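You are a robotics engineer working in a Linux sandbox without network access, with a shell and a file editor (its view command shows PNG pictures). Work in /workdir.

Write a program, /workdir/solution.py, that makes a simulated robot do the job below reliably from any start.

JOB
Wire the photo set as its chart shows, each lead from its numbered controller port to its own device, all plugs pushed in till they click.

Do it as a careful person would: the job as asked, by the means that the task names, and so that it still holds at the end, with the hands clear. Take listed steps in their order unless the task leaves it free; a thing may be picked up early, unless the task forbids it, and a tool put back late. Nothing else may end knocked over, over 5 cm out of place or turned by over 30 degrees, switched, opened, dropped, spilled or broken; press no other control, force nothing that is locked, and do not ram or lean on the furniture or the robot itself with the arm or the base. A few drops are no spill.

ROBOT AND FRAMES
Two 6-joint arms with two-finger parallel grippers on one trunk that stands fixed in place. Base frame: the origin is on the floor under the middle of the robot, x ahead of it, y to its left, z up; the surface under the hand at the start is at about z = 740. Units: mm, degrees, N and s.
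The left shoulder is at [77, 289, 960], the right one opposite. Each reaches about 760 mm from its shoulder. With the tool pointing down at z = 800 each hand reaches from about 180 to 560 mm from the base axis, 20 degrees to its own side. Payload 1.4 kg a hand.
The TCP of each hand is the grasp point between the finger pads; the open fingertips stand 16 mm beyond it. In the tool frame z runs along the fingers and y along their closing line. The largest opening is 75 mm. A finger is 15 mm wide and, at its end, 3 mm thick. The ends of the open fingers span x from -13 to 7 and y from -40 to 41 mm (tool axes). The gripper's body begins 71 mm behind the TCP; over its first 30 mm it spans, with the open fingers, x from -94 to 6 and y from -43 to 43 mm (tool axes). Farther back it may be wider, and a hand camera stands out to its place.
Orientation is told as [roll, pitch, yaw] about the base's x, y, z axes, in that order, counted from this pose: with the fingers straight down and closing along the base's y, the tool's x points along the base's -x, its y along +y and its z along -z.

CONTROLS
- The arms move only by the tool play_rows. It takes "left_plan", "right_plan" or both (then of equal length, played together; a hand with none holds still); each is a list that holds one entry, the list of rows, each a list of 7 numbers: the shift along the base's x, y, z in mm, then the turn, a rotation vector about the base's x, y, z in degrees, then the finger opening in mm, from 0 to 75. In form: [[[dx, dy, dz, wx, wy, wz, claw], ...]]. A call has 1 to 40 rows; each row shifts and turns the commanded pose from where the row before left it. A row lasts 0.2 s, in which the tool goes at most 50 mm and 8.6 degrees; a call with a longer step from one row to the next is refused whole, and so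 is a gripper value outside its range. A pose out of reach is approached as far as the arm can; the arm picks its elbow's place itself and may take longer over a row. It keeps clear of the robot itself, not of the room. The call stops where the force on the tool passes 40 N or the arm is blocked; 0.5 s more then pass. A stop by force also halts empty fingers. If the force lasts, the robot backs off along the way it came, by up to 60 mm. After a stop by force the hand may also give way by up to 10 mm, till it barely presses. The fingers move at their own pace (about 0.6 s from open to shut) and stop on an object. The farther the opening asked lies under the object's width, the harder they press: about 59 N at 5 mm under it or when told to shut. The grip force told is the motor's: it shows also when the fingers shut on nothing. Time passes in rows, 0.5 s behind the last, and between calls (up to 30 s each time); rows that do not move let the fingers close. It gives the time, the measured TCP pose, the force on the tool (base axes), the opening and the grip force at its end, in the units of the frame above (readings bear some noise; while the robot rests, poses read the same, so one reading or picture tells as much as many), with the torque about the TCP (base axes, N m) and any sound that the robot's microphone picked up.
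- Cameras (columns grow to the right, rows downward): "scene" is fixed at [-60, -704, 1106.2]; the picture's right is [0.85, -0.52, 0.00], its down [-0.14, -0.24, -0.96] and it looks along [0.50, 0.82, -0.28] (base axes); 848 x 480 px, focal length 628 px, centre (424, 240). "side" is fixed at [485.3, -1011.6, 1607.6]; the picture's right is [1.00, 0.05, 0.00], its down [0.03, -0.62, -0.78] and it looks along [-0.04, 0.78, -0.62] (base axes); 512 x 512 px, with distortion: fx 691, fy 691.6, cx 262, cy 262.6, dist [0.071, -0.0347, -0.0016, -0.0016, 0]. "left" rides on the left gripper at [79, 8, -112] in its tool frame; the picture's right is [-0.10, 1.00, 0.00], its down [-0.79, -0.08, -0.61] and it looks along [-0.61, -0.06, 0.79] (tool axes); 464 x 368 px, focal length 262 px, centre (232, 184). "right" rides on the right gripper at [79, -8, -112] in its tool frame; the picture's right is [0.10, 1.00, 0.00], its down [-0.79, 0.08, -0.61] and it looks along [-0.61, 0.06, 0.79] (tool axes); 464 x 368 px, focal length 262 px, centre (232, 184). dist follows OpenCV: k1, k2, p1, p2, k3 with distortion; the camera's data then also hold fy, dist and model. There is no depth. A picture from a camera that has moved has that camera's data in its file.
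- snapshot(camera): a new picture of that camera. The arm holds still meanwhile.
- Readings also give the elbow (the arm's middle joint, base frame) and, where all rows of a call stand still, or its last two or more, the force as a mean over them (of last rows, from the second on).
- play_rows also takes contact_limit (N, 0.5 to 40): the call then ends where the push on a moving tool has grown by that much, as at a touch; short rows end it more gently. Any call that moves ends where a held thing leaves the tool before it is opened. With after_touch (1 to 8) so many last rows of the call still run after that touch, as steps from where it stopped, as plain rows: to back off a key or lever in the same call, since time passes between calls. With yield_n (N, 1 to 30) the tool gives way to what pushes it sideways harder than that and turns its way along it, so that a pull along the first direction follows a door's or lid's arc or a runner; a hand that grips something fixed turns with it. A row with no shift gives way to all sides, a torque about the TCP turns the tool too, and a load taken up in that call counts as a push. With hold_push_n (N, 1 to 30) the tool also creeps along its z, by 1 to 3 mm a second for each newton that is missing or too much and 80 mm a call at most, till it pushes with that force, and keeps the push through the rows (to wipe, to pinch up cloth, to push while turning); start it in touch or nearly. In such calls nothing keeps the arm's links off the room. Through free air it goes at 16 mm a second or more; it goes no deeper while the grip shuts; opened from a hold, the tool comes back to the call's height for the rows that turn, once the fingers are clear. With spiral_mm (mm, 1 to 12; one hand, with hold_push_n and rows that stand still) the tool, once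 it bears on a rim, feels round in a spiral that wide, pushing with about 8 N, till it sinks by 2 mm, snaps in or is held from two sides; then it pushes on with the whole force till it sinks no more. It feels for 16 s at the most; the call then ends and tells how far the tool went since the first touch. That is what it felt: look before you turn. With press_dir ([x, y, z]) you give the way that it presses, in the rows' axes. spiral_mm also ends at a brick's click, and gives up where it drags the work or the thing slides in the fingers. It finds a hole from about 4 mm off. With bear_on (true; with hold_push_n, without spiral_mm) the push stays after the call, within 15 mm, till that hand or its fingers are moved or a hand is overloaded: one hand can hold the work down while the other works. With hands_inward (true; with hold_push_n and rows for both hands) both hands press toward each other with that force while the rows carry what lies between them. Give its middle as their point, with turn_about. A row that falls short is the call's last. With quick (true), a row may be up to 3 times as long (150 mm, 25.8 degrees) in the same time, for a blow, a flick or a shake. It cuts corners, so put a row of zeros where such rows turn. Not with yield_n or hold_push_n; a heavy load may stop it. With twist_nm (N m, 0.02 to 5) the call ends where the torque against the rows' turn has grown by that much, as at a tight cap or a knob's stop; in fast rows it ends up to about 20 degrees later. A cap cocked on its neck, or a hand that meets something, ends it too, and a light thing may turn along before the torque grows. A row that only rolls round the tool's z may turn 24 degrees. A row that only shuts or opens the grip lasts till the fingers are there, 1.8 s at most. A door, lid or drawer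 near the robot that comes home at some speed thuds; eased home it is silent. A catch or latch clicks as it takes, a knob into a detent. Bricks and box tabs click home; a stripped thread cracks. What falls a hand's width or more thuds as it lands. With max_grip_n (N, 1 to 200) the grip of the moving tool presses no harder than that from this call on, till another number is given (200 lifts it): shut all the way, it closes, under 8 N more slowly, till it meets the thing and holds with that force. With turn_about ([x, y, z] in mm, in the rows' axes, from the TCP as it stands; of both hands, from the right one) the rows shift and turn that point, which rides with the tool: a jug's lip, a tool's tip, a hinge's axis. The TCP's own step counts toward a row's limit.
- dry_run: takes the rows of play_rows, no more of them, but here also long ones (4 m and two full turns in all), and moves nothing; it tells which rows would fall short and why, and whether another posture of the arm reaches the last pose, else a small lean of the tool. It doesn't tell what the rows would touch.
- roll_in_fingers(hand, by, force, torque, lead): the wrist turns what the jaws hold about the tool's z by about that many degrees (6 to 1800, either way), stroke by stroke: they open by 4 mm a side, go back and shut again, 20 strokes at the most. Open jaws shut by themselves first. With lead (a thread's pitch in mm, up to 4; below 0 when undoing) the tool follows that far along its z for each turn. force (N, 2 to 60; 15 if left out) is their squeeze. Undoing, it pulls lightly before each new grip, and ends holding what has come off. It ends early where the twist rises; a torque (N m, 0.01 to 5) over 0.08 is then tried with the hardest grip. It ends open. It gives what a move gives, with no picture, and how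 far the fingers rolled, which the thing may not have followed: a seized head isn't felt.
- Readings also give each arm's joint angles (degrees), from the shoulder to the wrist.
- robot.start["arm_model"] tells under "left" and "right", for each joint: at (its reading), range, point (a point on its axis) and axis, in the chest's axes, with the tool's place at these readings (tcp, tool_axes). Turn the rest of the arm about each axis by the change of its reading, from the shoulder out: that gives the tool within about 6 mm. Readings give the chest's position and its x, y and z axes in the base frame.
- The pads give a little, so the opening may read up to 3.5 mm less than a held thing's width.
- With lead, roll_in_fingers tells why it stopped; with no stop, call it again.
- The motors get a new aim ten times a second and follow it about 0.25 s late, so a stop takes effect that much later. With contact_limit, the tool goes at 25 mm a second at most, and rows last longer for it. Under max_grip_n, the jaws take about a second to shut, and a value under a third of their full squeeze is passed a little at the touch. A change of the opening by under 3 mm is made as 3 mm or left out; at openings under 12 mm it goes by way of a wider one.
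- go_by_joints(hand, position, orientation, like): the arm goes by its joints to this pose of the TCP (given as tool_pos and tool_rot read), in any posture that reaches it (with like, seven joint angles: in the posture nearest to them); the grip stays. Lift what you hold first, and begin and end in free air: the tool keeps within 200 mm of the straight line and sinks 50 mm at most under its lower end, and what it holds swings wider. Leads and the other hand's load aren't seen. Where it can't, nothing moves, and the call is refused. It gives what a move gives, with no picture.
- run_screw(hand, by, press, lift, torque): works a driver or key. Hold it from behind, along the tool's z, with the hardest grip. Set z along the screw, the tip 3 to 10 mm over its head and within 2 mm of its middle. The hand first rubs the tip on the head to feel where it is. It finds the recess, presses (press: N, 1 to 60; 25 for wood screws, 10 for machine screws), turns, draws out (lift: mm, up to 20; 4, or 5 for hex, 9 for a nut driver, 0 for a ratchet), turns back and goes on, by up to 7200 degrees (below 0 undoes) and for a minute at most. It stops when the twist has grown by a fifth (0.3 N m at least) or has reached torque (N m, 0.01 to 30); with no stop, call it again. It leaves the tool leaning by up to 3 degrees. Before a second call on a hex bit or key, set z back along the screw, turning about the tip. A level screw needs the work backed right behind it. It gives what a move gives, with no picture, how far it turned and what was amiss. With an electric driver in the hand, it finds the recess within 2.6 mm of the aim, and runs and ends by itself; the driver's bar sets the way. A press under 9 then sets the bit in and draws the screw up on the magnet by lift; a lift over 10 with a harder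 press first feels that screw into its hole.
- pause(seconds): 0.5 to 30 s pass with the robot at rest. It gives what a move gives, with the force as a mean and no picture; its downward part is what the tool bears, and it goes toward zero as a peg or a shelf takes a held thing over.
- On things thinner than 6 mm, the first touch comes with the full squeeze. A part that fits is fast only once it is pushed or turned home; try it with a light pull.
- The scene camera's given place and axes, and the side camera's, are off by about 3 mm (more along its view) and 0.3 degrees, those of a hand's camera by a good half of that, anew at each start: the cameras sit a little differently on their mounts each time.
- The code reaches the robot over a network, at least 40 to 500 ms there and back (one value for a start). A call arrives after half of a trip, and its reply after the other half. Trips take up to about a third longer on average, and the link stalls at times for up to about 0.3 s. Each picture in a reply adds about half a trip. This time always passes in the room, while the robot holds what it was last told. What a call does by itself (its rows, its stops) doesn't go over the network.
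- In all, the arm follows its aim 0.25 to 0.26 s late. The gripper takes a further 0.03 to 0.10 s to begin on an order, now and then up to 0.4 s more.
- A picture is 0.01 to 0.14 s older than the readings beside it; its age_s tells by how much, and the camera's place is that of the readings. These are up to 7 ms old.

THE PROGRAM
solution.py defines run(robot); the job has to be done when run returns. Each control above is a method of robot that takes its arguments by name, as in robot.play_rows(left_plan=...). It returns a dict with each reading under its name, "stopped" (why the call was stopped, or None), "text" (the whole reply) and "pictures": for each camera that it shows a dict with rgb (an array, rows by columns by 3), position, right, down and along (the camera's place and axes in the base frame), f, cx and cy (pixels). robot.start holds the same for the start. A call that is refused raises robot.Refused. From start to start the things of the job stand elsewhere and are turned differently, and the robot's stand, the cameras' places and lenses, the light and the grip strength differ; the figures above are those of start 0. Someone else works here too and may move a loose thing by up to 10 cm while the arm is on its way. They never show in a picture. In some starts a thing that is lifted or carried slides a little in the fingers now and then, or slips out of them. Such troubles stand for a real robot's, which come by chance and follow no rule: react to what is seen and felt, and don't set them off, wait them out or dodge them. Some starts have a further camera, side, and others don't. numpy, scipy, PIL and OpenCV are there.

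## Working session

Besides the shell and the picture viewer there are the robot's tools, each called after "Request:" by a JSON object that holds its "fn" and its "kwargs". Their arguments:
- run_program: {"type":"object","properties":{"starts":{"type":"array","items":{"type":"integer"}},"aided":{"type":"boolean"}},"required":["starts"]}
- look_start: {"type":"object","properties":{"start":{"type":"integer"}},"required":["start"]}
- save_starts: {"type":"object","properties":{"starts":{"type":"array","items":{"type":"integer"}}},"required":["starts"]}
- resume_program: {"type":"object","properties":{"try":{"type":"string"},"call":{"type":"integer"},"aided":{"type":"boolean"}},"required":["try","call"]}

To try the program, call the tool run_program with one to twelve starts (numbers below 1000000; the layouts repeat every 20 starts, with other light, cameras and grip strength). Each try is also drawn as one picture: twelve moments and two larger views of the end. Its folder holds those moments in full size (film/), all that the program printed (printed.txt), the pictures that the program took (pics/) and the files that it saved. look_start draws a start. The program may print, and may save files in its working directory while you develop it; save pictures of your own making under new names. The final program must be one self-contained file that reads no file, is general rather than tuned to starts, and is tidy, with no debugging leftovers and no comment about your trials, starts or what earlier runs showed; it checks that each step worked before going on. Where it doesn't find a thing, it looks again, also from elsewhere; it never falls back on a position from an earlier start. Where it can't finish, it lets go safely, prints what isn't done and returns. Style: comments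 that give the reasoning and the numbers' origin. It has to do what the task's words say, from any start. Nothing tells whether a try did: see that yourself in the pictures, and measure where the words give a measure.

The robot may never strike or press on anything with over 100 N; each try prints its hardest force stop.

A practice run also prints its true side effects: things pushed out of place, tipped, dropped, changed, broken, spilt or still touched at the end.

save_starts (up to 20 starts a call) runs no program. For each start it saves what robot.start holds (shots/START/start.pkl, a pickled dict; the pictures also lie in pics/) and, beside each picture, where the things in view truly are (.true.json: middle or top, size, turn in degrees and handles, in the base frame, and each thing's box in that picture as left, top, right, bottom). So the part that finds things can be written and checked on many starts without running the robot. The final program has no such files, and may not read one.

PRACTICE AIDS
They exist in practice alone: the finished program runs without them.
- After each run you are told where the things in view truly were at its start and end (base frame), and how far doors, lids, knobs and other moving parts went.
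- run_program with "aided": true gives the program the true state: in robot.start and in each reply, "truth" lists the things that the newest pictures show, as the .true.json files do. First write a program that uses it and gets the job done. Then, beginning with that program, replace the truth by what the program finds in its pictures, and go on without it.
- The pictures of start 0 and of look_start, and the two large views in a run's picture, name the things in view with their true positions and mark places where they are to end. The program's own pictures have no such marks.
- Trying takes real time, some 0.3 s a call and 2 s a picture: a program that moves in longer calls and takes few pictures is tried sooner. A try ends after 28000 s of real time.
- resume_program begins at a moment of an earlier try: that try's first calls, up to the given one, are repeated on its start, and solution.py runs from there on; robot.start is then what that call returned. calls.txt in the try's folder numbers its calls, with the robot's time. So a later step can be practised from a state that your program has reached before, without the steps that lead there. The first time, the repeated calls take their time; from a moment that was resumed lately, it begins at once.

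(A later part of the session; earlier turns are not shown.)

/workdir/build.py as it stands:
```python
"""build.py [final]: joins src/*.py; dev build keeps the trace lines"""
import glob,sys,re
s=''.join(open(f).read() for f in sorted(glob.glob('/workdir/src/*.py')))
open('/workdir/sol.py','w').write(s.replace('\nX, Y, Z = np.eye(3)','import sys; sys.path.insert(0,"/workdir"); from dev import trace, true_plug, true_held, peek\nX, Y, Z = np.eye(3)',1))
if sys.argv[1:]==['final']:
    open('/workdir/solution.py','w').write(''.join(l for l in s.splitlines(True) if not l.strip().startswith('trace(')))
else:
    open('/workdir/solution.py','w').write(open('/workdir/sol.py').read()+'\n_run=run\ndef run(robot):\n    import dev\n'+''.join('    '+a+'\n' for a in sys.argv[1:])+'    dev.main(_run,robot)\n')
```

```bash
cd /workdir && python build.py final && cat -n solution.py | sed -n 1,420p
```

```text
     1	"""Wires the photo set: five leads, each from its controller port to its device.
     2	
     3	The set is bolted down as one row of boxes, so it serves as the yardstick: it is found in
     4	the fixed cameras, and each arm then calibrates itself on it with its hand camera.  Every
     5	plug is picked off the table with the hand leaning back, felt into its socket, and rocked
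     6	home under a growing push till it clicks.
     7	
     8	Units: mm, degrees, N.  Unless said otherwise, places are in the set's frame: the base's
     9	axes, with the origin on the table under port 3, on the line of the boxes' front faces.
    10	"""
    11	import functools
    12	import itertools
    13	from collections import namedtuple
    14	
    15	import cv2
    16	import numpy as np
    17	from scipy.linalg import block_diag
    18	
    19	X, Y, Z = np.eye(3)
    20	
    21	
    22	def turn(vector):
    23	    """Rotation matrix of a rotation vector in degrees."""
    24	    return cv2.Rodrigues(np.radians(np.asarray(vector, float)))[0]
    25	
    26	
    27	def turn_of(matrix):
    28	    return np.degrees(cv2.Rodrigues(matrix)[0].ravel())
    29	
    30	
    31	def unit(vectors):
    32	    return vectors / (np.linalg.norm(vectors, axis=-1, keepdims=True) + 1e-9)
    33	
    34	
    35	def tidy(matrix):
    36	    """The rotation nearest to a matrix of rounded axes."""
    37	    u, _, v = np.linalg.svd(np.asarray(matrix, float))
    38	    return u @ v
    39	
    40	
    41	def grid(*ranges):
    42	    return np.stack(np.meshgrid(*ranges, indexing="ij"), -1).reshape(-1, len(ranges))
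    43	
    44	
    45	def span(half, step):
    46	    """Even steps from -half to half, zero among them."""
    47	    return np.arange(-round(half / step), round(half / step) + 1) * float(step)
    48	
    49	
    50	def wrap(angle):
    51	    return (angle + 180) % 360 - 180
    52	
    53	
    54	# ---------------------------------------------------------------------------- the set
    55	# Its sizes were measured by fitting boxes to calibrated pictures; good to about 1 mm.
    56	
    57	TABLE_HEIGHT = 740.0
    58	Box = namedtuple("Box", "middle axes half pale")
    59	
    60	
    61	def box(middle, size, roll=0, yaw=0, pale=False):
    62	    return Box(np.array(middle, float), turn(yaw * Z) @ turn(roll * X), np.array(size) / 2, pale)
    63	
    64	
    65	# Boxes with clean outlines: the cameras are calibrated on these.
    66	LANDMARKS = [
    67	    box((34, 345, 29.4), (68, 68, 56)),                          # foot of the back light
    68	    box((61.3, 200, 29.4), (122.6, 124, 54.5), pale=True),       # turntable
    69	    box((39, 0, 29.4), (78, 198, 56)),                           # controller
    70	    box((28.7, -160, 29.4), (57.4, 61, 54.5), pale=True),        # timer
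    71	    box((34, -255, 29.4), (68, 64, 56)),                         # foot of the camera
    72	    box((34, -355, 29.4), (68, 68, 56)),                         # foot of the main light
    73	    box((38.5, 338, 177.2), (98, 15.5, 68), 12, -15),            # head of the back light
    74	    box((38.5, -348, 177.2), (98, 15.5, 68), -12, 10),           # head of the main light
    75	    box((46.3, -263, 120.7), (81, 31, 52.6)),                    # body of the camera
    76	]
    77	OBSTACLES = LANDMARKS + [
    78	    box((48, -230, 120.7), (42, 36, 42)),                        # lens
    79	    box((62, 200, 63), (112, 112, 16)),                          # platter
    80	    box((35, 345, 100), (12, 12, 90)),                           # the three stems
    81	    box((35, -355, 100), (12, 12, 90)),
    82	    box((35, -255, 76), (16, 16, 40)),
    83	]
    84	
    85	# The wide sockets take barrel plugs (10 mm pin), the narrow ones jack plugs (14 mm pin).
    86	Socket = namedtuple("Socket", "y wide pale")
    87	SOCKETS = {
    88	    "port 1": Socket(80, True, False),
    89	    "port 2": Socket(40, True, False),
    90	    "port 3": Socket(0, True, False),
    91	    "port 4": Socket(-40, False, False),
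    92	    "port 5": Socket(-80, False, False),
    93	    "back light": Socket(345, True, False),
    94	    "turntable": Socket(200, True, True),
    95	    "timer": Socket(-160, False, True),
    96	    "camera": Socket(-255, False, False),
    97	    "main light": Socket(-355, True, False),
    98	}
    99	SOCKET_HEIGHT = 30.0
   100	
   101	
   102	def mouth(name):
   103	    return np.array([0, SOCKETS[name].y, SOCKET_HEIGHT])
   104	
   105	
   106	# A plug's body is a cylinder; a plug is told by this cylinder's middle and by its axis,
   107	# which points to the pin.  Behind the body come 10 mm of strain relief.
   108	PLUG_RADIUS, PLUG_HALF = 5.75, 13.0
   109	SEATED = {name: box(mouth(name) - 20 * X, (40, 12, 12)) for name in SOCKETS}
   110	Plug = namedtuple("Plug", "middle axis score")
   111	
   112	# The leads' colours as (log red/green, log blue/green), counted from the table's colour,
   113	# which takes out the light's and the camera's cast.
   114	COLOURS = {
   115	    "yellow": (0.03, -0.69),
   116	    "red": (0.86, 0.20),
   117	    "blue": (-0.41, 0.70),
   118	    "green": (-0.53, -0.17),
   119	    "white": (-0.11, 0.27),
   120	}
   121	
   122	
   123	def distance_to(points, body):
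   124	    """Distance of points from a box; below zero inside it."""
   125	    beyond = np.abs((points - body.middle) @ body.axes) - body.half
   126	    return np.linalg.norm(np.maximum(beyond, 0), axis=-1) + np.minimum(beyond.max(-1), 0)
   127	
   128	
   129	def behind_set(points, eye):
   130	    """Which points the set hides from an eye.  The boxes are shrunk by their edge radius,
   131	    so that they do not hide their own outlines."""
   132	    hidden = np.zeros(len(points), bool)
   133	    for body in OBSTACLES:
   134	        start, ray = (eye - body.middle) @ body.axes, (points - eye) @ body.axes + 1e-9
   135	        one, two = (2.5 - body.half - start) / ray, (body.half - 2.5 - start) / ray
   136	        enter, leave = np.minimum(one, two).max(1), np.maximum(one, two).min(1)
   137	        hidden |= (enter < leave) & (enter < 0.995) & (leave > 0)
   138	    return hidden
   139	
   140	
   141	def set_outline(eye, step=5.0, radius=2.5):
   142	    """The set's outline as seen from an eye: points, outward normals, tangents, paleness."""
   143	    parts = []
   144	    for body in LANDMARKS:
   145	        local_eye = (eye - body.middle) @ body.axes
   146	        for along, signs in itertools.product(range(3), itertools.product((-1, 1), repeat=2)):
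   147	            corner = np.insert(np.array(signs, float), along, 0)
   148	            tangent, core = np.eye(3)[along], corner * (body.half - radius)
   149	            normal = unit(np.cross(local_eye - core, tangent))
   150	            normal *= np.sign(normal @ corner)
   151	            if (normal * corner).min() < 0:      # this rounded edge is not on the outline
   152	                continue
   153	            reach = body.half[along] - radius - 1
   154	            run = np.linspace(-reach, reach, max(2, int(2 * reach / step)))[:, None]
   155	            points = (core + radius * normal + run * tangent) @ body.axes.T + body.middle
   156	            rest = np.r_[body.axes @ normal, body.axes @ tangent, body.pale]
   157	            parts.append(np.c_[points, np.tile(rest, (len(run), 1))])
   158	    rows = np.concatenate(parts)
   159	    rows = rows[~behind_set(rows[:, :3], eye)]
   160	    return rows[:, :3], rows[:, 3:6], rows[:, 6:9], rows[:, 9] > 0
   161	
   162	
   163	# --------------------------------------------------------------------------- the hand
   164	# A pose is (x, y, z, yaw, roll, tilt): the place of GRIP, the way the hand faces, its lean
   165	# to the side, and its lean back from fingers straight down.
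   166	
   167	DOWN = np.diag([-1.0, 1.0, -1.0])
   168	# Where a lying plug's axis passes between the pads when the leaning fingertips are on the
   169	# table (tool axes).
   170	GRIP = np.array([-3.0, 0.0, 14.9])
   171	# Cuts through a finger, taken from its outline in pictures: tool z, front x, thickness.
   172	FINGER = [(17, -7, 3), (0, -19, 5), (-14, -35, 8.5), (-31, -55, 15.5), (-42, -75, 20),
   173	          (-48, -98, 23), (-57, -98, 24)]
   174	# The rest of the hand as (low corner, high corner): slide, motor, wrist, camera, its stalk.
   175	PALM = [((-98, -43, -85), (6, 43, -57)), ((-95, -30, -108), (-17, 30, -85)),
   176	        ((-78, -34, -200), (-12, 34, -108)), ((70, -22, -136), (100, 22, -106)),
   177	        ((-12, -12, -127), (70, 12, -115))]
   178	
   179	
   180	def attitude(yaw, roll, tilt):
   181	    return turn(yaw * Z) @ turn(roll * X) @ turn(-tilt * Y) @ DOWN
   182	
   183	
   184	def angles_of(rotation):
   185	    m = rotation @ DOWN
   186	    return np.degrees([np.arctan2(-m[0, 1], m[1, 1]), np.arcsin(m[2, 1]),
   187	                       np.arctan2(m[2, 0], m[2, 2])])
   188	
   189	
   190	def held_axis(tilt):
   191	    """The axis of a held plug that is level when the hand leans back by tilt (tool axes)."""
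   192	    return attitude(0, 0, tilt).T @ X
   193	
   194	
   195	def hand_pieces(gap):
   196	    """The hand as convex pieces of 2 x 2 x 2 corners in tool axes, fingers first."""
   197	    pieces = []
   198	    for side in (-1, 1):
   199	        cuts = [[[(x, side * (gap / 2 + y), z) for y in (0, thick)] for x in (front, 5)]
   200	                for z, front, thick in FINGER]
   201	        pieces += [np.array(pair, float) for pair in zip(cuts, cuts[1:])]
   202	    return pieces + [grid(*zip(low, high)).reshape(2, 2, 2, 3) for low, high in PALM]
   203	
   204	
   205	@functools.cache
   206	def hand_skin(gap):
   207	    """Points at most 8 mm apart all over the hand, counted from GRIP."""
   208	    points = []
   209	    for corners in hand_pieces(gap):
   210	        counts = [int(np.linalg.norm(np.diff(corners, axis=k), axis=-1).max() / 8) + 2
   211	                  for k in range(3)]
   212	        mix = grid(*[np.linspace(0, 1, n) for n in counts])
   213	        mix = mix[((mix == 0) | (mix == 1)).any(1)]
   214	        weights = np.stack([1 - mix, mix], -1)
   215	        points.append(np.einsum("ni,nj,nk,ijkx->nx", *weights.transpose(1, 0, 2), corners))
   216	    return np.concatenate(points) - GRIP
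   217	
   218	
   219	def clearance(points, bodies):
   220	    """Least distance between some points and some boxes; 100 stands for far."""
   221	    middle = points.mean(0)
   222	    near = [body for body in bodies if distance_to(middle, body) < 250]
   223	    return min([distance_to(points, body).min() for body in near] + [100.0])
   224	
   225	
   226	# ----------------------------------------------------------------------------- vision
   227	
   228	FIXED_CAMERAS = ("scene", "side")                # the second is not always there
   229	
   230	
   231	def sample(image, pixels):
   232	    """Bilinear values of an image at any array of pixel places."""
   233	    flat = np.nan_to_num(pixels).reshape(-1, 2).astype(np.float32)
   234	    rows = np.pad(flat, ((0, 1024 - len(flat) % 1024), (0, 0))).reshape(-1, 1024, 2)
   235	    values = cv2.remap(image, rows, None, cv2.INTER_LINEAR, borderMode=cv2.BORDER_REPLICATE)
   236	    shape = image.shape[2:]
   237	    return values.reshape((-1,) + shape)[:len(flat)].reshape(pixels.shape[:-1] + shape)
   238	
   239	
   240	def ramp(values, low, high):
   241	    return np.clip((values - low) / (high - low), 0, 1)
   242	
   243	
   244	class View:
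   245	    """A picture and the place of its camera."""
   246	
   247	    def __init__(self, picture):
   248	        self.place = np.array(picture["position"], float)
   249	        self.axes = tidy([picture["right"], picture["down"], picture["along"]])
   250	        self.focal = np.array([picture["f"], picture.get("fy", picture["f"])])
   251	        self.centre = np.array([picture["cx"], picture["cy"]]) - 0.5
   252	        self.dist = picture.get("dist")
   253	        # In logarithms a shadow shifts the brightness and leaves the colour alone.  The
   254	        # added 12 and 4 grey levels keep the grain of dark parts small.
   255	        smooth = cv2.GaussianBlur(np.asarray(picture["rgb"], np.float32), (0, 0), 0.7)
   256	        logs, finer = np.log(smooth + 12), np.log(smooth + 4)
   257	        self.tone = np.dstack([logs.mean(2), logs[..., 0] - logs[..., 2]])   # light, warmth
   258	        self.hue = np.dstack([finer[..., 0] - finer[..., 1], finer[..., 2] - finer[..., 1],
   259	                              finer[..., 1]])
   260	        self.free = np.ones(smooth.shape[:2], np.float32)
   261	        self.free[[0, 1, -2, -1]] = self.free[:, [0, 1, -2, -1]] = 0
   262	
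   263	    def pixels(self, local):
   264	        """Pixel places of points in the camera's axes; far off for those out of its view."""
   265	        flat = local[..., :2] / np.maximum(local[..., 2:], 1)
   266	        square = (flat ** 2).sum(-1, keepdims=True)
   267	        if self.dist is not None:
   268	            k1, k2, p1, p2, k3 = self.dist
   269	            flat = (flat * (1 + square * (k1 + square * (k2 + square * k3))
   270	                            + 2 * (flat @ [p2, p1])[..., None]) + square * [p2, p1])
   271	        return np.where((square < 2) & (local[..., 2:] > 20),
   272	                        flat * self.focal + self.centre, -1e3)
   273	
   274	    def project(self, points):
   275	        return self.pixels((points - self.place) @ self.axes.T)
   276	
   277	    def shows(self, pixels):
   278	        return sample(self.free, pixels) > 0.99
   279	
   280	    def cover(self, pieces, margin):
   281	        """Marks convex things, given by their corners, as being in the way."""
   282	        mask = np.zeros(self.free.shape, np.uint8)
   283	        for corners in pieces:
   284	            local = (corners.reshape(-1, 3) - self.place) @ self.axes.T
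   285	            pixels = local[:, :2] / np.maximum(local[:, 2:], 10) * self.focal + self.centre
   286	            cv2.fillConvexPoly(mask, cv2.convexHull(pixels.round().astype(np.int32)), 1)
   287	        self.free[cv2.dilate(mask, np.ones((2 * margin + 1,) * 2, np.uint8)) > 0] = 0
   288	
   289	    def across(self, points, normals, tangents):
   290	        """Pixel places of outline points, and the outline's outward direction there."""
   291	        pixels = self.project(points)
   292	        side = unit(self.project(points + tangents) - pixels) @ [[0, 1], [-1, 0]]
   293	        outward = ((self.project(points + normals) - pixels) * side).sum(-1, keepdims=True)
   294	        return pixels, side * np.sign(outward)
   295	
   296	    # ---- the set
   297	
   298	    def edge_votes(self, pixels, sides):
   299	        """For each set of outline pixels, how many lie on an edge of the right direction.
   300	        Edges of over 3 % contrast count alike, so that print does not outvote outlines."""
   301	        blurred = cv2.GaussianBlur(self.tone * np.float32([1, 2.5]), (0, 0), 1.8)
   302	        gx, gy = (cv2.Sobel(blurred, cv2.CV_32F, *order) / 8 for order in ((1, 0), (0, 1)))
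   303	        xx, xy, yy = (gx * gx).sum(2), (gx * gy).sum(2), (gy * gy).sum(2)
   304	        field = np.dstack([xx - yy, 2 * xy]) * (self.free / (xx + yy + 0.017 ** 2))[..., None]
   305	        doubled = np.c_[sides[:, 0] ** 2 - sides[:, 1] ** 2, 2 * sides[:, 0] * sides[:, 1]]
   306	        return np.concatenate([(sample(field, part) * doubled).sum((1, 2)) for part in pixels])
   307	
   308	    def edge_matches(self, reach):
   309	        """The set's outline against the picture, looked for within reach pixels.
   310	        Gives points, pixel directions, misses in pixels and weights."""
   311	        points, normals, tangents, pale = set_outline(self.place)
   312	        pixels, sides = self.across(points, normals, tangents)
   313	        keep = self.shows(pixels + 3 * sides) & self.shows(pixels - 3 * sides)
   314	        points, pixels, sides, pale = points[keep], pixels[keep], sides[keep], pale[keep]
   315	        steps = span(reach + 1, 0.5)
   316	        profile = sample(self.tone, pixels[:, None] + sides[:, None] * steps[:, None])
   317	        light, warmth = (profile[:, 2:] - profile[:, :-2]).transpose(2, 0, 1)
   318	        # Going outward, the picture gets lighter at a dark box, and warmer (wood) at both.
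   319	        rise = np.where(pale[:, None], 2.5 * warmth + 0.4 * np.abs(light), light + warmth)
   320	        steps, inner = steps[2:-2], rise[:, 1:-1]
   321	        peaks = (inner >= rise[:, :-2]) & (inner >= rise[:, 2:])
   322	        liked = peaks * np.sqrt(np.maximum(inner, 0)) * np.exp(-0.5 * (steps / reach) ** 2)
   323	        best, each = liked.argmax(1), np.arange(len(points))
   324	        before, top, after = (rise[each, best + k] for k in range(3))
   325	        shift = np.clip((before - after) / np.minimum(before - 2 * top + after, -1e-6), -1, 1)
   326	        weight = ramp(top, 0.025, 0.12) * peaks[each, best]
   327	        return points, sides, steps[best] + shift / 4, weight
   328	
   329	    def ring_matches(self):
   330	        """Like edge_matches, for the empty sockets within 300 mm (farther ones blur away).
   331	        On dark boxes they show as light rings, on pale boxes as dark dots."""
   332	        found = []
   333	        patch = grid(span(10.5, 0.5), span(10.5, 0.5)).reshape(43, 43, 2) @ [Y, Z]
   334	        radii = np.linalg.norm(patch[10:-10, 10:-10], axis=-1)
   335	        for name, socket in SOCKETS.items():
   336	            point, ray = mouth(name), mouth(name) - self.place
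   337	            pixel = self.project(point)
   338	            if np.linalg.norm(ray) > 300 or unit(ray)[0] < 0.45 or not self.shows(pixel):
   339	                continue
   340	            if socket.pale:
   341	                shape = ramp(radii - (3.1 if socket.wide else 2.1), -0.8, 0.8)
   342	            else:
   343	                shape = np.exp(-((radii - (3.7 if socket.wide else 2.9)) / 0.9) ** 2)
   344	            seen = sample(self.tone, self.project(point + patch))[..., 0]
   345	            likeness = cv2.matchTemplate(seen, shape.astype(np.float32), cv2.TM_CCOEFF_NORMED)
   346	            i, j = np.unravel_index(likeness.argmax(), likeness.shape)
   347	            if likeness[i, j] > 0.55 and 0 < min(i, j) and max(i, j) < len(likeness) - 1:
   348	                top = np.maximum(likeness[i - 1:i + 2, j - 1:j + 2] - 0.7 * likeness[i, j], 0)
   349	                place = (patch[i + 10:i + 13, j + 10:j + 13] * top[..., None]).sum((0, 1))
   350	                miss = self.project(point + place / top.sum()) - pixel
   351	                found += [np.r_[point, side, miss @ side, 1] for side in np.eye(2)]
   352	        rows = np.array(found).reshape(-1, 7)
   353	        return rows[:, :3], rows[:, 3:5], rows[:, 5], rows[:, 6]
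   354	
   355	    def match_set(self, reach):
   356	        """Normal equations for a shift and turn of the camera that would lay the set onto
   357	        the picture, and the counts of outline points that fit and that are in view."""
   358	        edges = self.edge_matches(reach)
   359	        # Points of one edge share their errors: about eight of them tell as much as a ring.
   360	        groups = [(*edges[:3], edges[3] / 8)] + [self.ring_matches()] * (reach <= 6)
   361	        points, sides, miss, weight = (np.concatenate(part) for part in zip(*groups))
   362	        slope = np.stack([((self.project(points + 0.1 * axis) - self.project(points))
   363	                           * sides).sum(1) * 10 for axis in (X, Y, Z)], 1)
   364	        rows = -np.c_[slope, np.radians(np.cross(points - self.place, slope))]
   365	        # A match is good to 0.4 px in the picture and 0.5 mm in the model.
   366	        variance = 0.4 ** 2 + 0.5 ** 2 * (slope ** 2).sum(1)
   367	        weight = weight / variance / (1 + miss ** 2 / (2 * variance + (reach / 3) ** 2)) ** 2
   368	        fitting = (edges[3] * (np.abs(edges[2]) < 1.2)).sum()
   369	        return rows.T @ (rows * weight[:, None]), rows.T @ (weight * miss), fitting, len(edges[0])
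   370	
   371	    # ---- the plugs
   372	
   373	    def table_hue(self):
   374	        """The table's colour and brightness in this picture, or None if it hardly shows."""
   375	        pixels = self.project(grid(np.arange(-230, -10, 6.0), span(500, 6), [0.0]))
   376	        pixels = pixels[self.shows(pixels)]
   377	        return np.median(sample(self.hue, pixels), 0) if len(pixels) > 100 else None
   378	
   379	    def likeness(self, colour, table):
   380	        """Per pixel, from 0 to 1: how much it looks like a lead of that colour."""
   381	        hue, aim = self.hue - table.astype(np.float32), np.float32(COLOURS[colour])
   382	        along = hue[..., :2] @ aim / (aim @ aim)
   383	        aside = np.linalg.norm(hue[..., :2] - along[..., None] * aim, axis=-1)
   384	        like = ramp(along, 0.25, 0.75) * ramp(aside - 0.25 * np.linalg.norm(aim), 0.2, 0.05)
   385	        if colour == "white":
   386	            # Black things are as neutral as white ones, and blue is "whiter than white".
   387	            like *= ramp(hue[..., 2], -1.1, -0.5)
   388	            like *= 1 - cv2.dilate(ramp(along, 1.7, 2.1), np.ones((5, 5), np.uint8))
   389	        return like.astype(np.float32)
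   390	
   391	    def plug_outline(self, middle, axis, shifts, width):
   392	        """For each shift of a plug, places width pixels inside and outside its outline."""
   393	        eye = self.place - middle
   394	        side = unit(np.cross(axis, eye))
   395	        up, front = np.cross(side, axis), np.sign(eye @ axis)
   396	        rows = [np.r_[a * axis + sign * radius * side, sign * side, axis] for sign in (-1, 1)
   397	                for a, radius in [(a, PLUG_RADIUS) for a in span(11, 2.75)]
   398	                + [(-16, 3.3), (-19, 2.9), (-22, 2.5)]]
   399	        # Of each end, half the rim is outline; the strain relief hides the rear one's middle.
   400	        for end, angles in ((1, span(60, 15)), (-1, (-65, -55, -45, 45, 55, 65))):
   401	            for c, s in zip(np.cos(np.radians(angles)), np.sin(np.radians(angles))):
   402	                radial = -end * front * c * up + s * side
   403	                rows.append(np.r_[end * (PLUG_HALF - 0.3) * axis + (PLUG_RADIUS - 0.4) * radial,
   404	                                  end * axis, np.cross(axis, radial)])
   405	        points, normals, tangents = np.split(np.array(rows), 3, axis=1)
   406	        sides = width * self.across(middle + points, normals, tangents)[1]
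   407	        pixels = self.project(middle + points + shifts[:, None])
   408	        return pixels - sides, pixels + sides
   409	
   410	    def plug_scores(self, like, middle, axis, shifts, width):
   411	        """From 0 to 1 for each shift: how well a plug's outline parts its colour from the rest."""
   412	        inner, outer = self.plug_outline(middle, axis, shifts, width)
   413	        return ((sample(like, inner) - sample(like, outer)) * sample(self.free, inner)).mean(1)
   414	
   415	    def fit_lying(self, like, plug, reach, swing):
   416	        """The best fit of a plug on the table within reach mm and swing degrees of a guess."""
   417	        best = plug
   418	        for reach, swing in ((reach, swing), (reach / 5, swing / 3), (0.6, 1.5)):
   419	            guess, best = best, None
   420	            shifts = grid(span(reach, reach / 6), span(reach, reach / 6), [0.0])
```

```bash
cd /workdir && cat -n solution.py | sed -n 420,860p
```

```text
   420	            shifts = grid(span(reach, reach / 6), span(reach, reach / 6), [0.0])
   421	            scale = self.focal[0] / np.linalg.norm(guess.middle - self.place)
   422	            for angle in span(swing, swing / 3):
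   423	                axis = turn(angle * Z) @ guess.axis
   424	                width = np.clip(reach * scale / 5, 1.3, 3.0)
   425	                scores = self.plug_scores(like, guess.middle, axis, shifts, width)
   426	                if best is None or scores.max() > best.score:
   427	                    best = Plug(guess.middle + shifts[scores.argmax()], axis, scores.max())
   428	        return best
   429	
   430	    def fit_pitch(self, like, plug):
   431	        """A lying plug may point up or down, on a cable or by its own cable's twist; its middle
   432	        is then higher.  Seen slantwise that changes its length.  It has to show clearly."""
   433	        best, sight = plug, self.place - plug.middle
   434	        for pitch in np.radians(span(25, 5)):
   435	            axis = np.cos(pitch) * plug.axis + np.sin(pitch) * Z
   436	            middle = plug.middle + sight * 15 * abs(np.sin(pitch)) / sight[2]
   437	            shifts = grid(span(7, 0.7), span(1.2, 0.6)) @ [plug.axis, np.cross(Z, plug.axis)]
   438	            scores = self.plug_scores(like, middle, axis, shifts, 1.3)
   439	            if scores.max() > max(best.score, plug.score + 0.08):
   440	                best = Plug(middle + shifts[scores.argmax()], axis, scores.max())
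   441	        return best
   442	
   443	    def find_lying(self, like):
   444	        """All plugs of a colour that lie on the table, the clearest first.  Beyond 480 mm, or
   445	        from less than 25 degrees above the table, they are too small to be trusted."""
   446	        spots = grid(np.arange(-360.0, -12, 2), span(560, 2), [PLUG_RADIUS])
   447	        pixels, ranges = self.project(spots), np.linalg.norm(spots - self.place, axis=1)
   448	        keep = (ranges < min(480, self.place[2] / 0.42)) & (sample(like * self.free, pixels) > 0.4)
   449	        spots, pixels, scale = spots[keep], pixels[keep], self.focal[0] / ranges[keep]
   450	        # Only a plug is thick enough to fill a ring of 4.5 mm radius, from any side.
   451	        ring = np.array([turn(angle * Z)[:2, 0] for angle in range(0, 360, 30)])
   452	        around = [sample(like, pixels[:, None] + radius * scale[:, None, None] * ring).mean(1)
   453	                  for radius in (4.5, 12)]
   454	        thick, plugs = around[0] * (around[1] < 0.6), []
   455	        while len(spots) and thick.max() > 0.55 and len(plugs) < 6:
   456	            spot, fits = spots[thick.argmax()], []
   457	            for angle in range(0, 360, 15):
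   458	                axis = turn(angle * Z) @ X
   459	                shifts = grid(span(12, 2), span(3, 1.5)) @ [axis, np.cross(Z, axis)]
   460	                scores = self.plug_scores(like, spot, axis, shifts, 2.0)
   461	                fits.append(Plug(spot + shifts[scores.argmax()], axis, scores.max()))
   462	            best = max(fits, key=lambda plug: plug.score + 0.4 * self.tail(like, plug))
   463	            plugs.append(self.fit_lying(like, best, 3, 12))
   464	            for done, radius in ((spot, 8), (plugs[-1].middle - 3 * plugs[-1].axis, 20)):
   465	                thick[np.linalg.norm(spots - done, axis=1) < radius] = 0
   466	        plugs.sort(key=lambda plug: -plug.score)
   467	        return [plug for k, plug in enumerate(plugs)
   468	                if all(np.linalg.norm(plug.middle - other.middle) > 14 for other in plugs[:k])]
   469	
   470	    def tail(self, like, plug):
   471	        """From 0 to 1: how surely a cable leaves the plug's rear end, farther than a pin."""
   472	        ways = np.array([turn(angle * Z) @ plug.axis for angle in span(25, 2.5)])
   473	        points = plug.middle - np.arange(24, 50, 3.0)[:, None, None] * ways
   474	        return sample(like * self.free, self.project(points)).max(1).mean()
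   475	
   476	    def fit_seated(self, like, name):
   477	        """How far a plug stands out of a socket (0 when home), and the score of that fit."""
   478	        shifts = grid(np.arange(-14, 3.1, 0.5), span(3.5, 0.5), [0.0])
   479	        fits = []
   480	        for angle in span(9, 3):
   481	            axis = turn(angle * Z) @ X
   482	            scores = self.plug_scores(like, mouth(name) - PLUG_HALF * axis, axis, shifts, 1.5)
   483	            fits.append((-shifts[scores.argmax(), 0], scores.max()))
   484	        return max(fits, key=lambda fit: fit[1])
   485	
   486	    def held_share(self, like, frame, tilt):
   487	        """From 0 to 1: how much of a colour shows where a held plug's rear end has to be."""
   488	        axis, side = frame[1] @ held_axis(tilt), frame[1] @ Y
   489	        points = frame[0] + grid([-13.0, -17, -21], span(2, 2)) @ [axis, side]
   490	        shifts = grid(span(6, 1), span(2, 1)) @ [np.cross(axis, side), side]
   491	        return sample(like, self.project(points + shifts[:, None])).mean(1).max()
   492	
   493	
   494	def locate_set(pictures):
   495	    """The set's origin in the base frame: the place on the table where its outline gathers
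   496	    most votes in the fixed cameras.  It stands square to the robot and within its reach."""
   497	    places = grid(np.arange(420, 640, 3.0), span(240, 3), [TABLE_HEIGHT])
   498	    guess, votes = places.mean(0), 0
   499	    for view in (View(pictures[name]) for name in FIXED_CAMERAS if name in pictures):
   500	        points, normals, tangents, _ = set_outline(view.place - guess, step=8)
   501	        sides = view.across(points + guess, normals, tangents)[1]
   502	        votes = votes + view.edge_votes((view.project(points + part[:, None])
   503	                                         for part in np.array_split(places, 12)), sides)
   504	    return places[votes.argmax()]
   505	
   506	
   507	# ---------------------------------------------------------------------------- the arms
   508	
   509	JOINTS = [0, 1, 3, 4, 5, 6]          # the readings list seven; the third does not move
   510	# Joint stiffness in N m / rad, measured by pushing on the table.  At the fingertips that is
   511	# only about 0.2 N / mm, so pushes have to be commanded as joint offsets.
   512	STIFFNESS = np.array([80.0, 80, 80, 15, 10, 10])
   513	# Friction stops a joint this many degrees short of its command, going up and going down.
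   514	LAG = np.array([[0.4, 1.25, 0.7, 1.1, 1.15, 0.95], [-0.4, -1.25, -1.3, -1.2, -0.8, -0.95]])
   515	
   516	# The calibration.  Per joint, in degrees: its zero, its sag per N m and half its gear's play.
   517	# Then the camera's seat (shift, turn), the set's origin, and the lean of the whole arm.
   518	ZERO, SAG, PLAY, SEAT = (slice(k, k + 6) for k in (0, 6, 12, 18))
   519	ORIGIN, LEAN = slice(24, 27), slice(27, 30)
   520	# What to expect of these and how much they vary, from fits of hand pictures to the set.
   521	USUAL = np.r_[[0.0] * 6, 0.04, 0.04, 0.04, 0.5, 0.35, 0.35, 0.18, 0, 0, 0.2, 0.22, 0.22,
   522	              [0] * 9, 0.1, -0.8, 0]
   523	SPREAD = np.r_[1, 1, 1, 3, 2.5, 2.5, 0.01, 0.03, 0.04, 0.15, 0.15, 0.01,
   524	               0.07, 0.01, 0.01, 0.25, 0.2, 0.25, [1.5] * 3, [0.2] * 3, 10, 6, 3, [0.25] * 3]
   525	# What the calibration leaves unexplained in any one posture, per joint.
   526	LOCAL_SPREAD = np.array([0.13, 0.08, 0.1, 0.27, 0.23, 0.28])
   527	
   528	# For a picture that the calibration does not explain: only the joints' zeros may stray, by
   529	# the few degrees that the hand can lie off its readings.
   530	LOOSE = np.diag(np.r_[[2.0] * 6, [0.001] * 24] ** 2)
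   531	# Search widths in pixels, step by step, for laying the set's outline on a picture.  A degree
   532	# of error shifts it by 4.6 pixels.
   533	NARROW = (9, 7, 5, 4, 3, 2)
   534	WIDE = (14, 12, 10, 8, 6, 4, 3, 2)
   535	WIDEST = (22, 18, 14, 11) + NARROW
   536	
   537	NO_FORCE = np.zeros(3)
   538	Chain = namedtuple("Chain", "place tool jacobian gravity pivots axes")
   539	# A calibration fitted to views: also each view's own joint offsets, and how many outline
   540	# points fit of those that are in view.
   541	Fit = namedtuple("Fit", "cal cov offsets fitting seen")
   542	
   543	
   544	def joint_errors(cal, bearings):
   545	    return (np.array([cal[ZERO], cal[SAG], cal[PLAY]]) * bearings).sum(0)
   546	
   547	
   548	class Arm:
   549	    """One arm, steered by the true angles of its links ("links") rather than by its
   550	    motors' readings ("motors"), which are off by several degrees."""
   551	
   552	    def __init__(self, robot, side, origin, home):
   553	        self.robot, self.side, self.reply = robot, side, robot.start
   554	        self.home = home                 # the sockets that are done, and their plugs' colours
   555	        self.outward = 1 if side == "left" else -1
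   556	        model, chest = robot.start["arm_model"][side], np.array(robot.start["chest position"])
   557	        self.at = np.array(model["at"])[JOINTS]
   558	        self.limits = np.array(model["range"])[JOINTS].T
   559	        self.points = np.array(model["point"])[JOINTS] + chest
   560	        self.axes = unit(np.array(model["axis"])[JOINTS])
   561	        self.tcp, self.tool = model["tcp"] + chest, tidy(model["tool_axes"]).T
   562	        self.cal, self.cov, self.local = USUAL.copy(), np.diag(SPREAD ** 2), np.zeros(6)
   563	        self.cal[ORIGIN] = origin
   564	        self.motors, self.lag = self.at, LAG.copy()
   565	        self.drift = np.zeros(6)         # from -1 to 1: the way that each motor last went
   566	        self.strain = np.zeros(6)        # the joints' torques for the push that is commanded
   567	        self.tug = np.zeros(6)           # joint offsets that make up for a held lead's pull
   568	        self.gap, self.heard, self.in_doubt = 75, "", True
   569	        self.read(self.reply)
   570	        self.command = self.motors
   571	        place, rotation = self.chain(self.motors)[:2]
   572	        view = View(robot.start["pictures"][side])
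   573	        self.seat = rotation.T @ (view.place - place), rotation.T @ view.axes.T
   574	
   575	    # ---- kinematics
   576	
   577	    def chain(self, angles, point=np.zeros(3)):
   578	        """The arm's model at some joint angles, in the base frame: a tool point's place, the
   579	        tool's axes, the point's Jacobian (mm and degrees per degree), gravity's torques."""
   580	        rotation, shift, pivots, axes = np.eye(3), np.zeros(3), np.zeros((6, 3)), np.zeros((6, 3))
   581	        for j in range(6):
   582	            pivots[j], axes[j] = rotation @ self.points[j] + shift, rotation @ self.axes[j]
   583	            step = turn(axes[j] * (angles[j] - self.at[j]))
   584	            rotation, shift = step @ rotation, step @ (shift - pivots[j]) + pivots[j]
   585	        tcp, tool = rotation @ self.tcp + shift, rotation @ self.tool
   586	        place = tcp + tool @ point
   587	        # Rough weights (N) of the links will do, since the sag per N m is calibrated.
   588	        middles = np.array([(pivots[1] + pivots[2]) / 2, (pivots[2] + pivots[3]) / 2,
   589	                            pivots[4], pivots[5], tcp + tool @ [-35, 0, -95]])
   590	        carried = np.triu(np.tile([12.0, 9, 4, 4, 7], (6, 1)), -1)
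   591	        levers = carried @ middles - carried.sum(1)[:, None] * pivots
   592	        gravity = (levers[:, 0] * axes[:, 1] - levers[:, 1] * axes[:, 0]) / 1000
   593	        jacobian = np.c_[np.radians(np.cross(axes, place - pivots)), axes].T
   594	        return Chain(place, tool, jacobian, gravity, pivots, axes)
   595	
   596	    def solve(self, place, rotation, angles, point=np.zeros(3)):
   597	        """Joint angles near the given ones for a pose of the model, or None."""
   598	        for _ in range(30):
   599	            at, tool, jacobian = self.chain(angles, point)[:3]
   600	            miss = np.r_[place - at, turn_of(rotation @ tool.T)]
   601	            if np.abs(miss).max() < 0.005:
   602	                return angles
   603	            step = np.linalg.solve(jacobian.T @ jacobian + 1e-4 * np.eye(6), jacobian.T @ miss)
   604	            angles = angles + step * min(1, 15 / np.abs(step).max())
   605	        return None
   606	
   607	    def in_set(self, places, cal):
   608	        """Places of the model, taken into the set's frame."""
   609	        return (places - self.points[1]) @ turn(cal[LEAN]).T + self.points[1] - cal[ORIGIN]
   610	
   611	    def bearings(self, motors, drift):
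   612	        """What ZERO, SAG and PLAY are multiplied by.  A link trails its motor across the
   613	        gear's play, unless a load of over about 0.15 N m holds it to one side."""
   614	        load = self.chain(motors).gravity - self.strain
   615	        return np.array([np.ones(6), load, np.tanh(load / 0.12 - 1.2 * drift)])
   616	
   617	    def offsets(self, motors, drift):
   618	        return joint_errors(self.cal, self.bearings(motors, drift)) + self.local
   619	
   620	    def links(self):
   621	        return self.motors + self.offsets(self.motors, self.drift)
   622	
   623	    def frame(self):
   624	        """The true place of GRIP and the tool's true axes."""
   625	        place, rotation = self.chain(self.links(), GRIP)[:2]
   626	        return self.in_set(place, self.cal), turn(self.cal[LEAN]) @ rotation
   627	
   628	    def pose(self):
   629	        place, rotation = self.frame()
   630	        return np.r_[place, angles_of(rotation)]
   631	
   632	    def links_for(self, pose, near=None):
   633	        """Link angles for a pose, or None if it is too far.  Without near, the search starts
   634	        from a plain posture that faces the place."""
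   635	        back, away = turn(-self.cal[LEAN]), pose[:3] + self.cal[ORIGIN] - self.points[1]
   636	        if near is None:
   637	            bearing, mirror = np.degrees(np.arctan2(away[1], away[0])), -self.outward
   638	            near = np.array([mirror * bearing, 40, 95, 30, 90, mirror * wrap(bearing - pose[3])])
   639	        return self.solve(self.points[1] + back @ away, back @ attitude(*pose[3:]), near, GRIP)
   640	
   641	    def within(self, links, margin):
   642	        return np.clip(links, *(self.limits + self.cal[ZERO] + [[margin], [-margin]]))
   643	
   644	    def room(self, links, skin):
   645	        """Least distance from the set and its plugs of the hand's skin, and of the wrist's motors
   646	        and the forearm's end, which are taken as balls of 46 mm radius."""
   647	        place, tool, _, _, pivots, axes = self.chain(links, GRIP)
   648	        motor = pivots[4] + 22 * axes[4] * np.sign(axes[4] @ (pivots[4] - pivots[5]))
   649	        balls = np.array([motor, pivots[3], 0.75 * pivots[3] + 0.25 * pivots[2]])
   650	        bodies = OBSTACLES + [SEATED[name] for name in self.home]
   651	        return min(clearance(self.in_set(place + skin @ tool.T, self.cal), bodies),
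   652	                   clearance(self.in_set(balls, self.cal), OBSTACLES) - 46)
   653	
   654	    def fits(self, pose, skin, room):
   655	        """Whether the arm can take a pose clear of the set, 4 degrees inside its limits, and with
   656	        its elbow bent; nearly stretched, it does not follow its rows."""
   657	        links = self.links_for(pose)
   658	        return (links is not None and (self.within(links, 4) == links).all() and links[2] > 32
   659	                and self.room(links, skin) > room)
   660	
   661	    # ---- moving
   662	
   663	    def track(self, motors):
   664	        self.drift = np.clip(self.drift + (motors - self.motors) / 0.25, -1, 1)
   665	        self.motors = motors
   666	
   667	    def listen(self, reply):
   668	        self.heard += str(reply.get("heard") or "")
   669	        return reply
   670	
   671	    def read(self, reply):
   672	        """Takes the motors' angles from the tool's pose, which is told more finely."""
   673	        roll, pitch, yaw = reply[self.side + "_tool_rot"]
   674	        rotation = turn(yaw * Z) @ turn(pitch * Y) @ turn(roll * X) @ DOWN
   675	        rough = np.array(reply[self.side + "_joint angles"])[JOINTS]
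   676	        fine = self.solve(np.array(reply[self.side + "_tool_pos"]), rotation, rough)
   677	        self.reply = self.listen(reply)
   678	        self.track(rough if fine is None else fine)
   679	
   680	    def send(self, commands, **options):
   681	        """Plays joint commands, one to a row.  A stop ends it."""
   682	        rows, (place, rotation) = [], self.chain(self.command)[:2]
   683	        for command in commands:
   684	            new_place, new_rotation = self.chain(command)[:2]
   685	            step = np.r_[new_place - place, turn_of(new_rotation @ rotation.T)]
   686	            parts = int(max(np.linalg.norm(step[:3]) / 48, np.linalg.norm(step[3:]) / 8.3)) + 1
   687	            rows += [(step / parts).tolist() + [float(self.gap)]] * parts
   688	            place, rotation = new_place, new_rotation
   689	        self.command = commands[-1]
   690	        for first in range(0, len(rows), 40):
   691	            plan = {self.side + "_plan": [rows[first:first + 40]]}
   692	            try:
   693	                self.read(self.robot.play_rows(**plan, **options))
   694	            except self.robot.Refused:
   695	                self.command, self.in_doubt = self.motors, True
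   696	                return False
   697	            if self.reply["stopped"]:            # the robot then drops its command
   698	                self.command, self.strain = self.motors, np.zeros(6)
   699	                return False
   700	        return True
   701	
   702	    def resync(self):
   703	        """Rows add to a command that the robot may have cut short without a word (near its
   704	        limits or its other arm).  This states the command anew; it needs free air."""
   705	        place, rotation = self.chain(self.command)[:2]
   706	        m = rotation @ DOWN
   707	        angles = np.arctan2(m[2, 1], m[2, 2]), -np.arcsin(m[2, 0]), np.arctan2(m[1, 0], m[0, 0])
   708	        try:
   709	            self.read(self.robot.go_by_joints(
   710	                hand=self.side, position=place.tolist(), orientation=np.degrees(angles).tolist(),
   711	                like=np.insert(self.command, 2, 0).tolist()))
   712	            self.in_doubt = False
   713	        except self.robot.Refused:
   714	            self.in_doubt = True
   715	
   716	    def path(self, poses, step):
   717	        """Link angles through poses, as far as the joints' limits allow, or None if one of them
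   718	        is out of reach.  The way is straight; where it cannot be, the joints turn evenly."""
   719	        start, path = self.pose(), [self.links()]
   720	        for pose in poses:
   721	            change, end, leg = pose - start, self.links_for(pose), [path[-1]]
   722	            if end is None:
   723	                return None
   724	            count = int(max(np.linalg.norm(change[:3]) / step, np.linalg.norm(change[3:]) / 6)) + 1
   725	            while leg[-1] is not None and len(leg) <= count:
   726	                leg.append(self.links_for(start + change * len(leg) / count, leg[-1]))
   727	            if leg[-1] is None or np.abs(leg[-1] - end).max() > 5:
   728	                leg = np.linspace(leg[0], end, max(count, int(np.abs(end - leg[0]).max() / 6)) + 1)
   729	            path += [self.within(links, 2.5) for links in leg[1:]]
   730	            start = pose
   731	        return path[1:]
   732	
   733	    def follow(self, path, force=NO_FORCE, point=GRIP):
   734	        """Moves through link angles and tells whether it could.  Each joint is commanded ahead
   735	        by its lag in the way that it goes, and by as much as makes a tool point, if that is
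   736	        held back, push with a force (one, or one to a row).  That sets in over three rows."""
   737	        held, lag, drift = self.links(), self.lag.mean(0), self.drift
   738	        commands, run, before = [], np.zeros(6), self.strain
   739	        for k, (links, push) in enumerate(zip(path, np.broadcast_to(force, (len(path), 3)))):
   740	            change = np.where(np.abs(links - held) > 0.12, links - held, 0)
   741	            run = np.where(change * run < 0, 0, run) + change
   742	            lag = np.where(change > 0, self.lag[0], np.where(change < 0, self.lag[1], lag))
   743	            held, drift = held + change, np.where(change != 0, np.sign(change), drift)
   744	            strain = np.degrees(self.chain(links, point).jacobian[:3]).T @ push / 1000
   745	            self.strain = before + (strain - before) * min(1, (k + 1) / min(3, len(path)))
   746	            motors = held - self.offsets(held - self.cal[ZERO], drift)
   747	            commands.append(motors + lag + self.tug + np.degrees(self.strain / STIFFNESS))
   748	        self.in_doubt |= np.abs(force).max() > 10
   749	        if not self.send(commands):
   750	            return False
   751	        self.drift = np.where(np.abs(run) > 1.5, drift, self.drift)
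   752	        # In free air, what a joint falls short by is its own friction, or a held lead's tug.
   753	        short = (motors - self.motors) * (not force.any())
   754	        if self.gap == 0:
   755	            self.tug = np.clip(self.tug + 0.6 * short * (np.abs(run) > 0.3), -2.5, 2.5)
   756	        else:
   757	            self.lag += 0.3 * np.array([run > 1, run < -1]) * np.clip(short, -0.5, 0.5)
   758	            self.lag = np.clip(self.lag, LAG - 0.7, LAG + 0.7)
   759	        return True
   760	
   761	    def move(self, pose, step, force=NO_FORCE, point=GRIP):
   762	        """Moves in a straight line, step mm to a row.  Tells whether it could."""
   763	        path = self.path([pose], step)
   764	        done = path is not None and self.follow(path, force, point)
   765	        self.in_doubt |= not force.any() and np.linalg.norm(self.pose()[:3] - pose[:3]) > 10
   766	        return done
   767	
   768	    def tow(self, path):
   769	        """Follows a path with a plug in the hand, 90 mm at a time.  If its lead snags, the hand
   770	        stays behind; by 35 mm it gives up, so the lead never bears more than about 25 N."""
   771	        for first in range(0, len(path), 3):
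   772	            stretch = path[first:first + 3]
   773	            went = self.follow(stretch)
   774	            behind = self.chain(stretch[-1], GRIP).place - self.chain(self.links(), GRIP).place
   775	            if not went or np.linalg.norm(behind) > 35:
   776	                self.tug = np.zeros(6)
   777	                self.follow([self.links()] * 2)
   778	                return False
   779	        return True
   780	
   781	    def travel(self, goal, step=30.0):
   782	        """Goes to a pose: straight, or drawn back from the row, or also raised and upright.
   783	        It takes the first way that keeps 15 mm off the set (or what its ends allow), or else
   784	        the roomiest that does not touch.  Tells whether it got there."""
   785	        if self.in_doubt:
   786	            self.resync()
   787	        self.local = np.zeros(6)
   788	        start, skin = self.pose(), hand_skin(max(self.gap, 12))
   789	        if self.gap == 0:                        # a held plug sticks out by 27 mm
   790	            skin = np.r_[skin, [27 * held_axis(start[5])]]
   791	        goal, routes = np.r_[goal[:3], wrap(goal[3]), goal[4:]], [[]]
   792	        for back, height, lean in ((-80, 0, 1), (-140, 0, 1), (-170, 130, 0.3)):
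   793	            one, two = (np.r_[min(p[0], back), p[1], max(p[2], height), p[3], p[4:] * lean]
   794	                        for p in (start, goal))
   795	            routes += [[one], [two], [one, two]]
   796	        best, most, first = None, -np.inf, self.room(self.links(), skin)
   797	        for route in routes:
   798	            path = self.path(route + [goal], step)
   799	            rooms = [self.room(links, skin) for links in path or []]
   800	            if rooms and min(rooms) > most:
   801	                best, most = path, min(rooms)
   802	                if most > min(15, first - 1, rooms[-1] - 1):
   803	                    break
   804	        go = self.tow if self.gap == 0 else self.follow
   805	        done = most > min(0, first - 2) and go(best + best[-1:])              # one row to settle
   806	        miss = np.linalg.norm(self.pose()[:3] - goal[:3])
   807	        self.in_doubt = miss > 8
   808	        return done and miss < 25
   809	
   810	    def grip(self, gap, **options):
   811	        """Sets the opening and waits for the fingers."""
   812	        self.gap, self.tug = gap, np.zeros(6)
   813	        self.send([self.command], **options)
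   814	
   815	    def opening(self):
   816	        return self.reply[self.side + "_finger_gap"]
   817	
   818	    # ---- looking
   819	
   820	    def snap(self):
   821	        """A picture by the hand camera, its own hand marked, placed by the calibration."""
   822	        view = View(self.listen(self.robot.snapshot(camera=self.side))["pictures"][self.side])
   823	        rotation = view.axes.T @ self.seat[1].T
   824	        place = view.place - rotation @ self.seat[0]
   825	        motors = self.solve(place, rotation, self.motors)      # it may have crept since
   826	        self.track(self.motors if motors is None else motors)
   827	        view.motors, view.bearings = self.motors, self.bearings(self.motors, self.drift)
   828	        view.cover([place + piece @ rotation.T for piece in hand_pieces(self.opening())[:-3]], 4)
   829	        self.aim(view, self.cal, self.local)
   830	        return view
   831	
   832	    def aim(self, view, cal, local):
   833	        """Places a view's camera by a calibration.  Gives the change of its place and axes
   834	        with each number of cal and local."""
   835	        links = view.motors + joint_errors(cal, view.bearings) + local
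   836	        place, rotation, jacobian = self.chain(links, self.seat[0] + cal[SEAT][:3])[:3]
   837	        view.place = self.in_set(place, cal)
   838	        view.axes = (turn(cal[LEAN]) @ rotation @ turn(cal[SEAT][3:]) @ self.seat[1]).T
   839	        leaning = np.r_[np.radians(np.cross(np.eye(3), place - self.points[1])).T, np.eye(3)]
   840	        return np.hstack([jacobian * row for row in view.bearings]
   841	                         + [block_diag(rotation, rotation), -np.eye(6, 3), leaning, jacobian])
   842	
   843	    def fit(self, views, reaches, cal, cov):
   844	        """Refines a calibration till the set lies on the views, searching ever more narrowly;
   845	        cov tells how far it may stray from the present one."""
   846	        size = len(cal)
   847	        prior = block_diag(np.linalg.inv(cov), *[np.diag(LOCAL_SPREAD ** -2)] * len(views))
   848	        mean, state = (np.r_[start, np.zeros(6 * len(views))] for start in (self.cal, cal))
   849	        for reach in reaches:
   850	            matrix, pull, counts = prior.copy(), prior @ (mean - state), []
   851	            for k, view in enumerate(views):
   852	                part = np.r_[:size, size + 6 * k:size + 6 * k + 6]
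   853	                slopes = self.aim(view, state[:size], state[part[size:]])
   854	                own_matrix, own_pull, *count = view.match_set(reach)
   855	                matrix[np.ix_(part, part)] += slopes.T @ own_matrix @ slopes
   856	                pull[part] += slopes.T @ own_pull
   857	                counts.append(count)
   858	            state = state + np.linalg.solve(matrix, pull)
   859	        return Fit(state[:size], np.linalg.inv(matrix)[:size, :size], state[size:].reshape(-1, 6),
   860	                   *np.sum(counts, 0))
```

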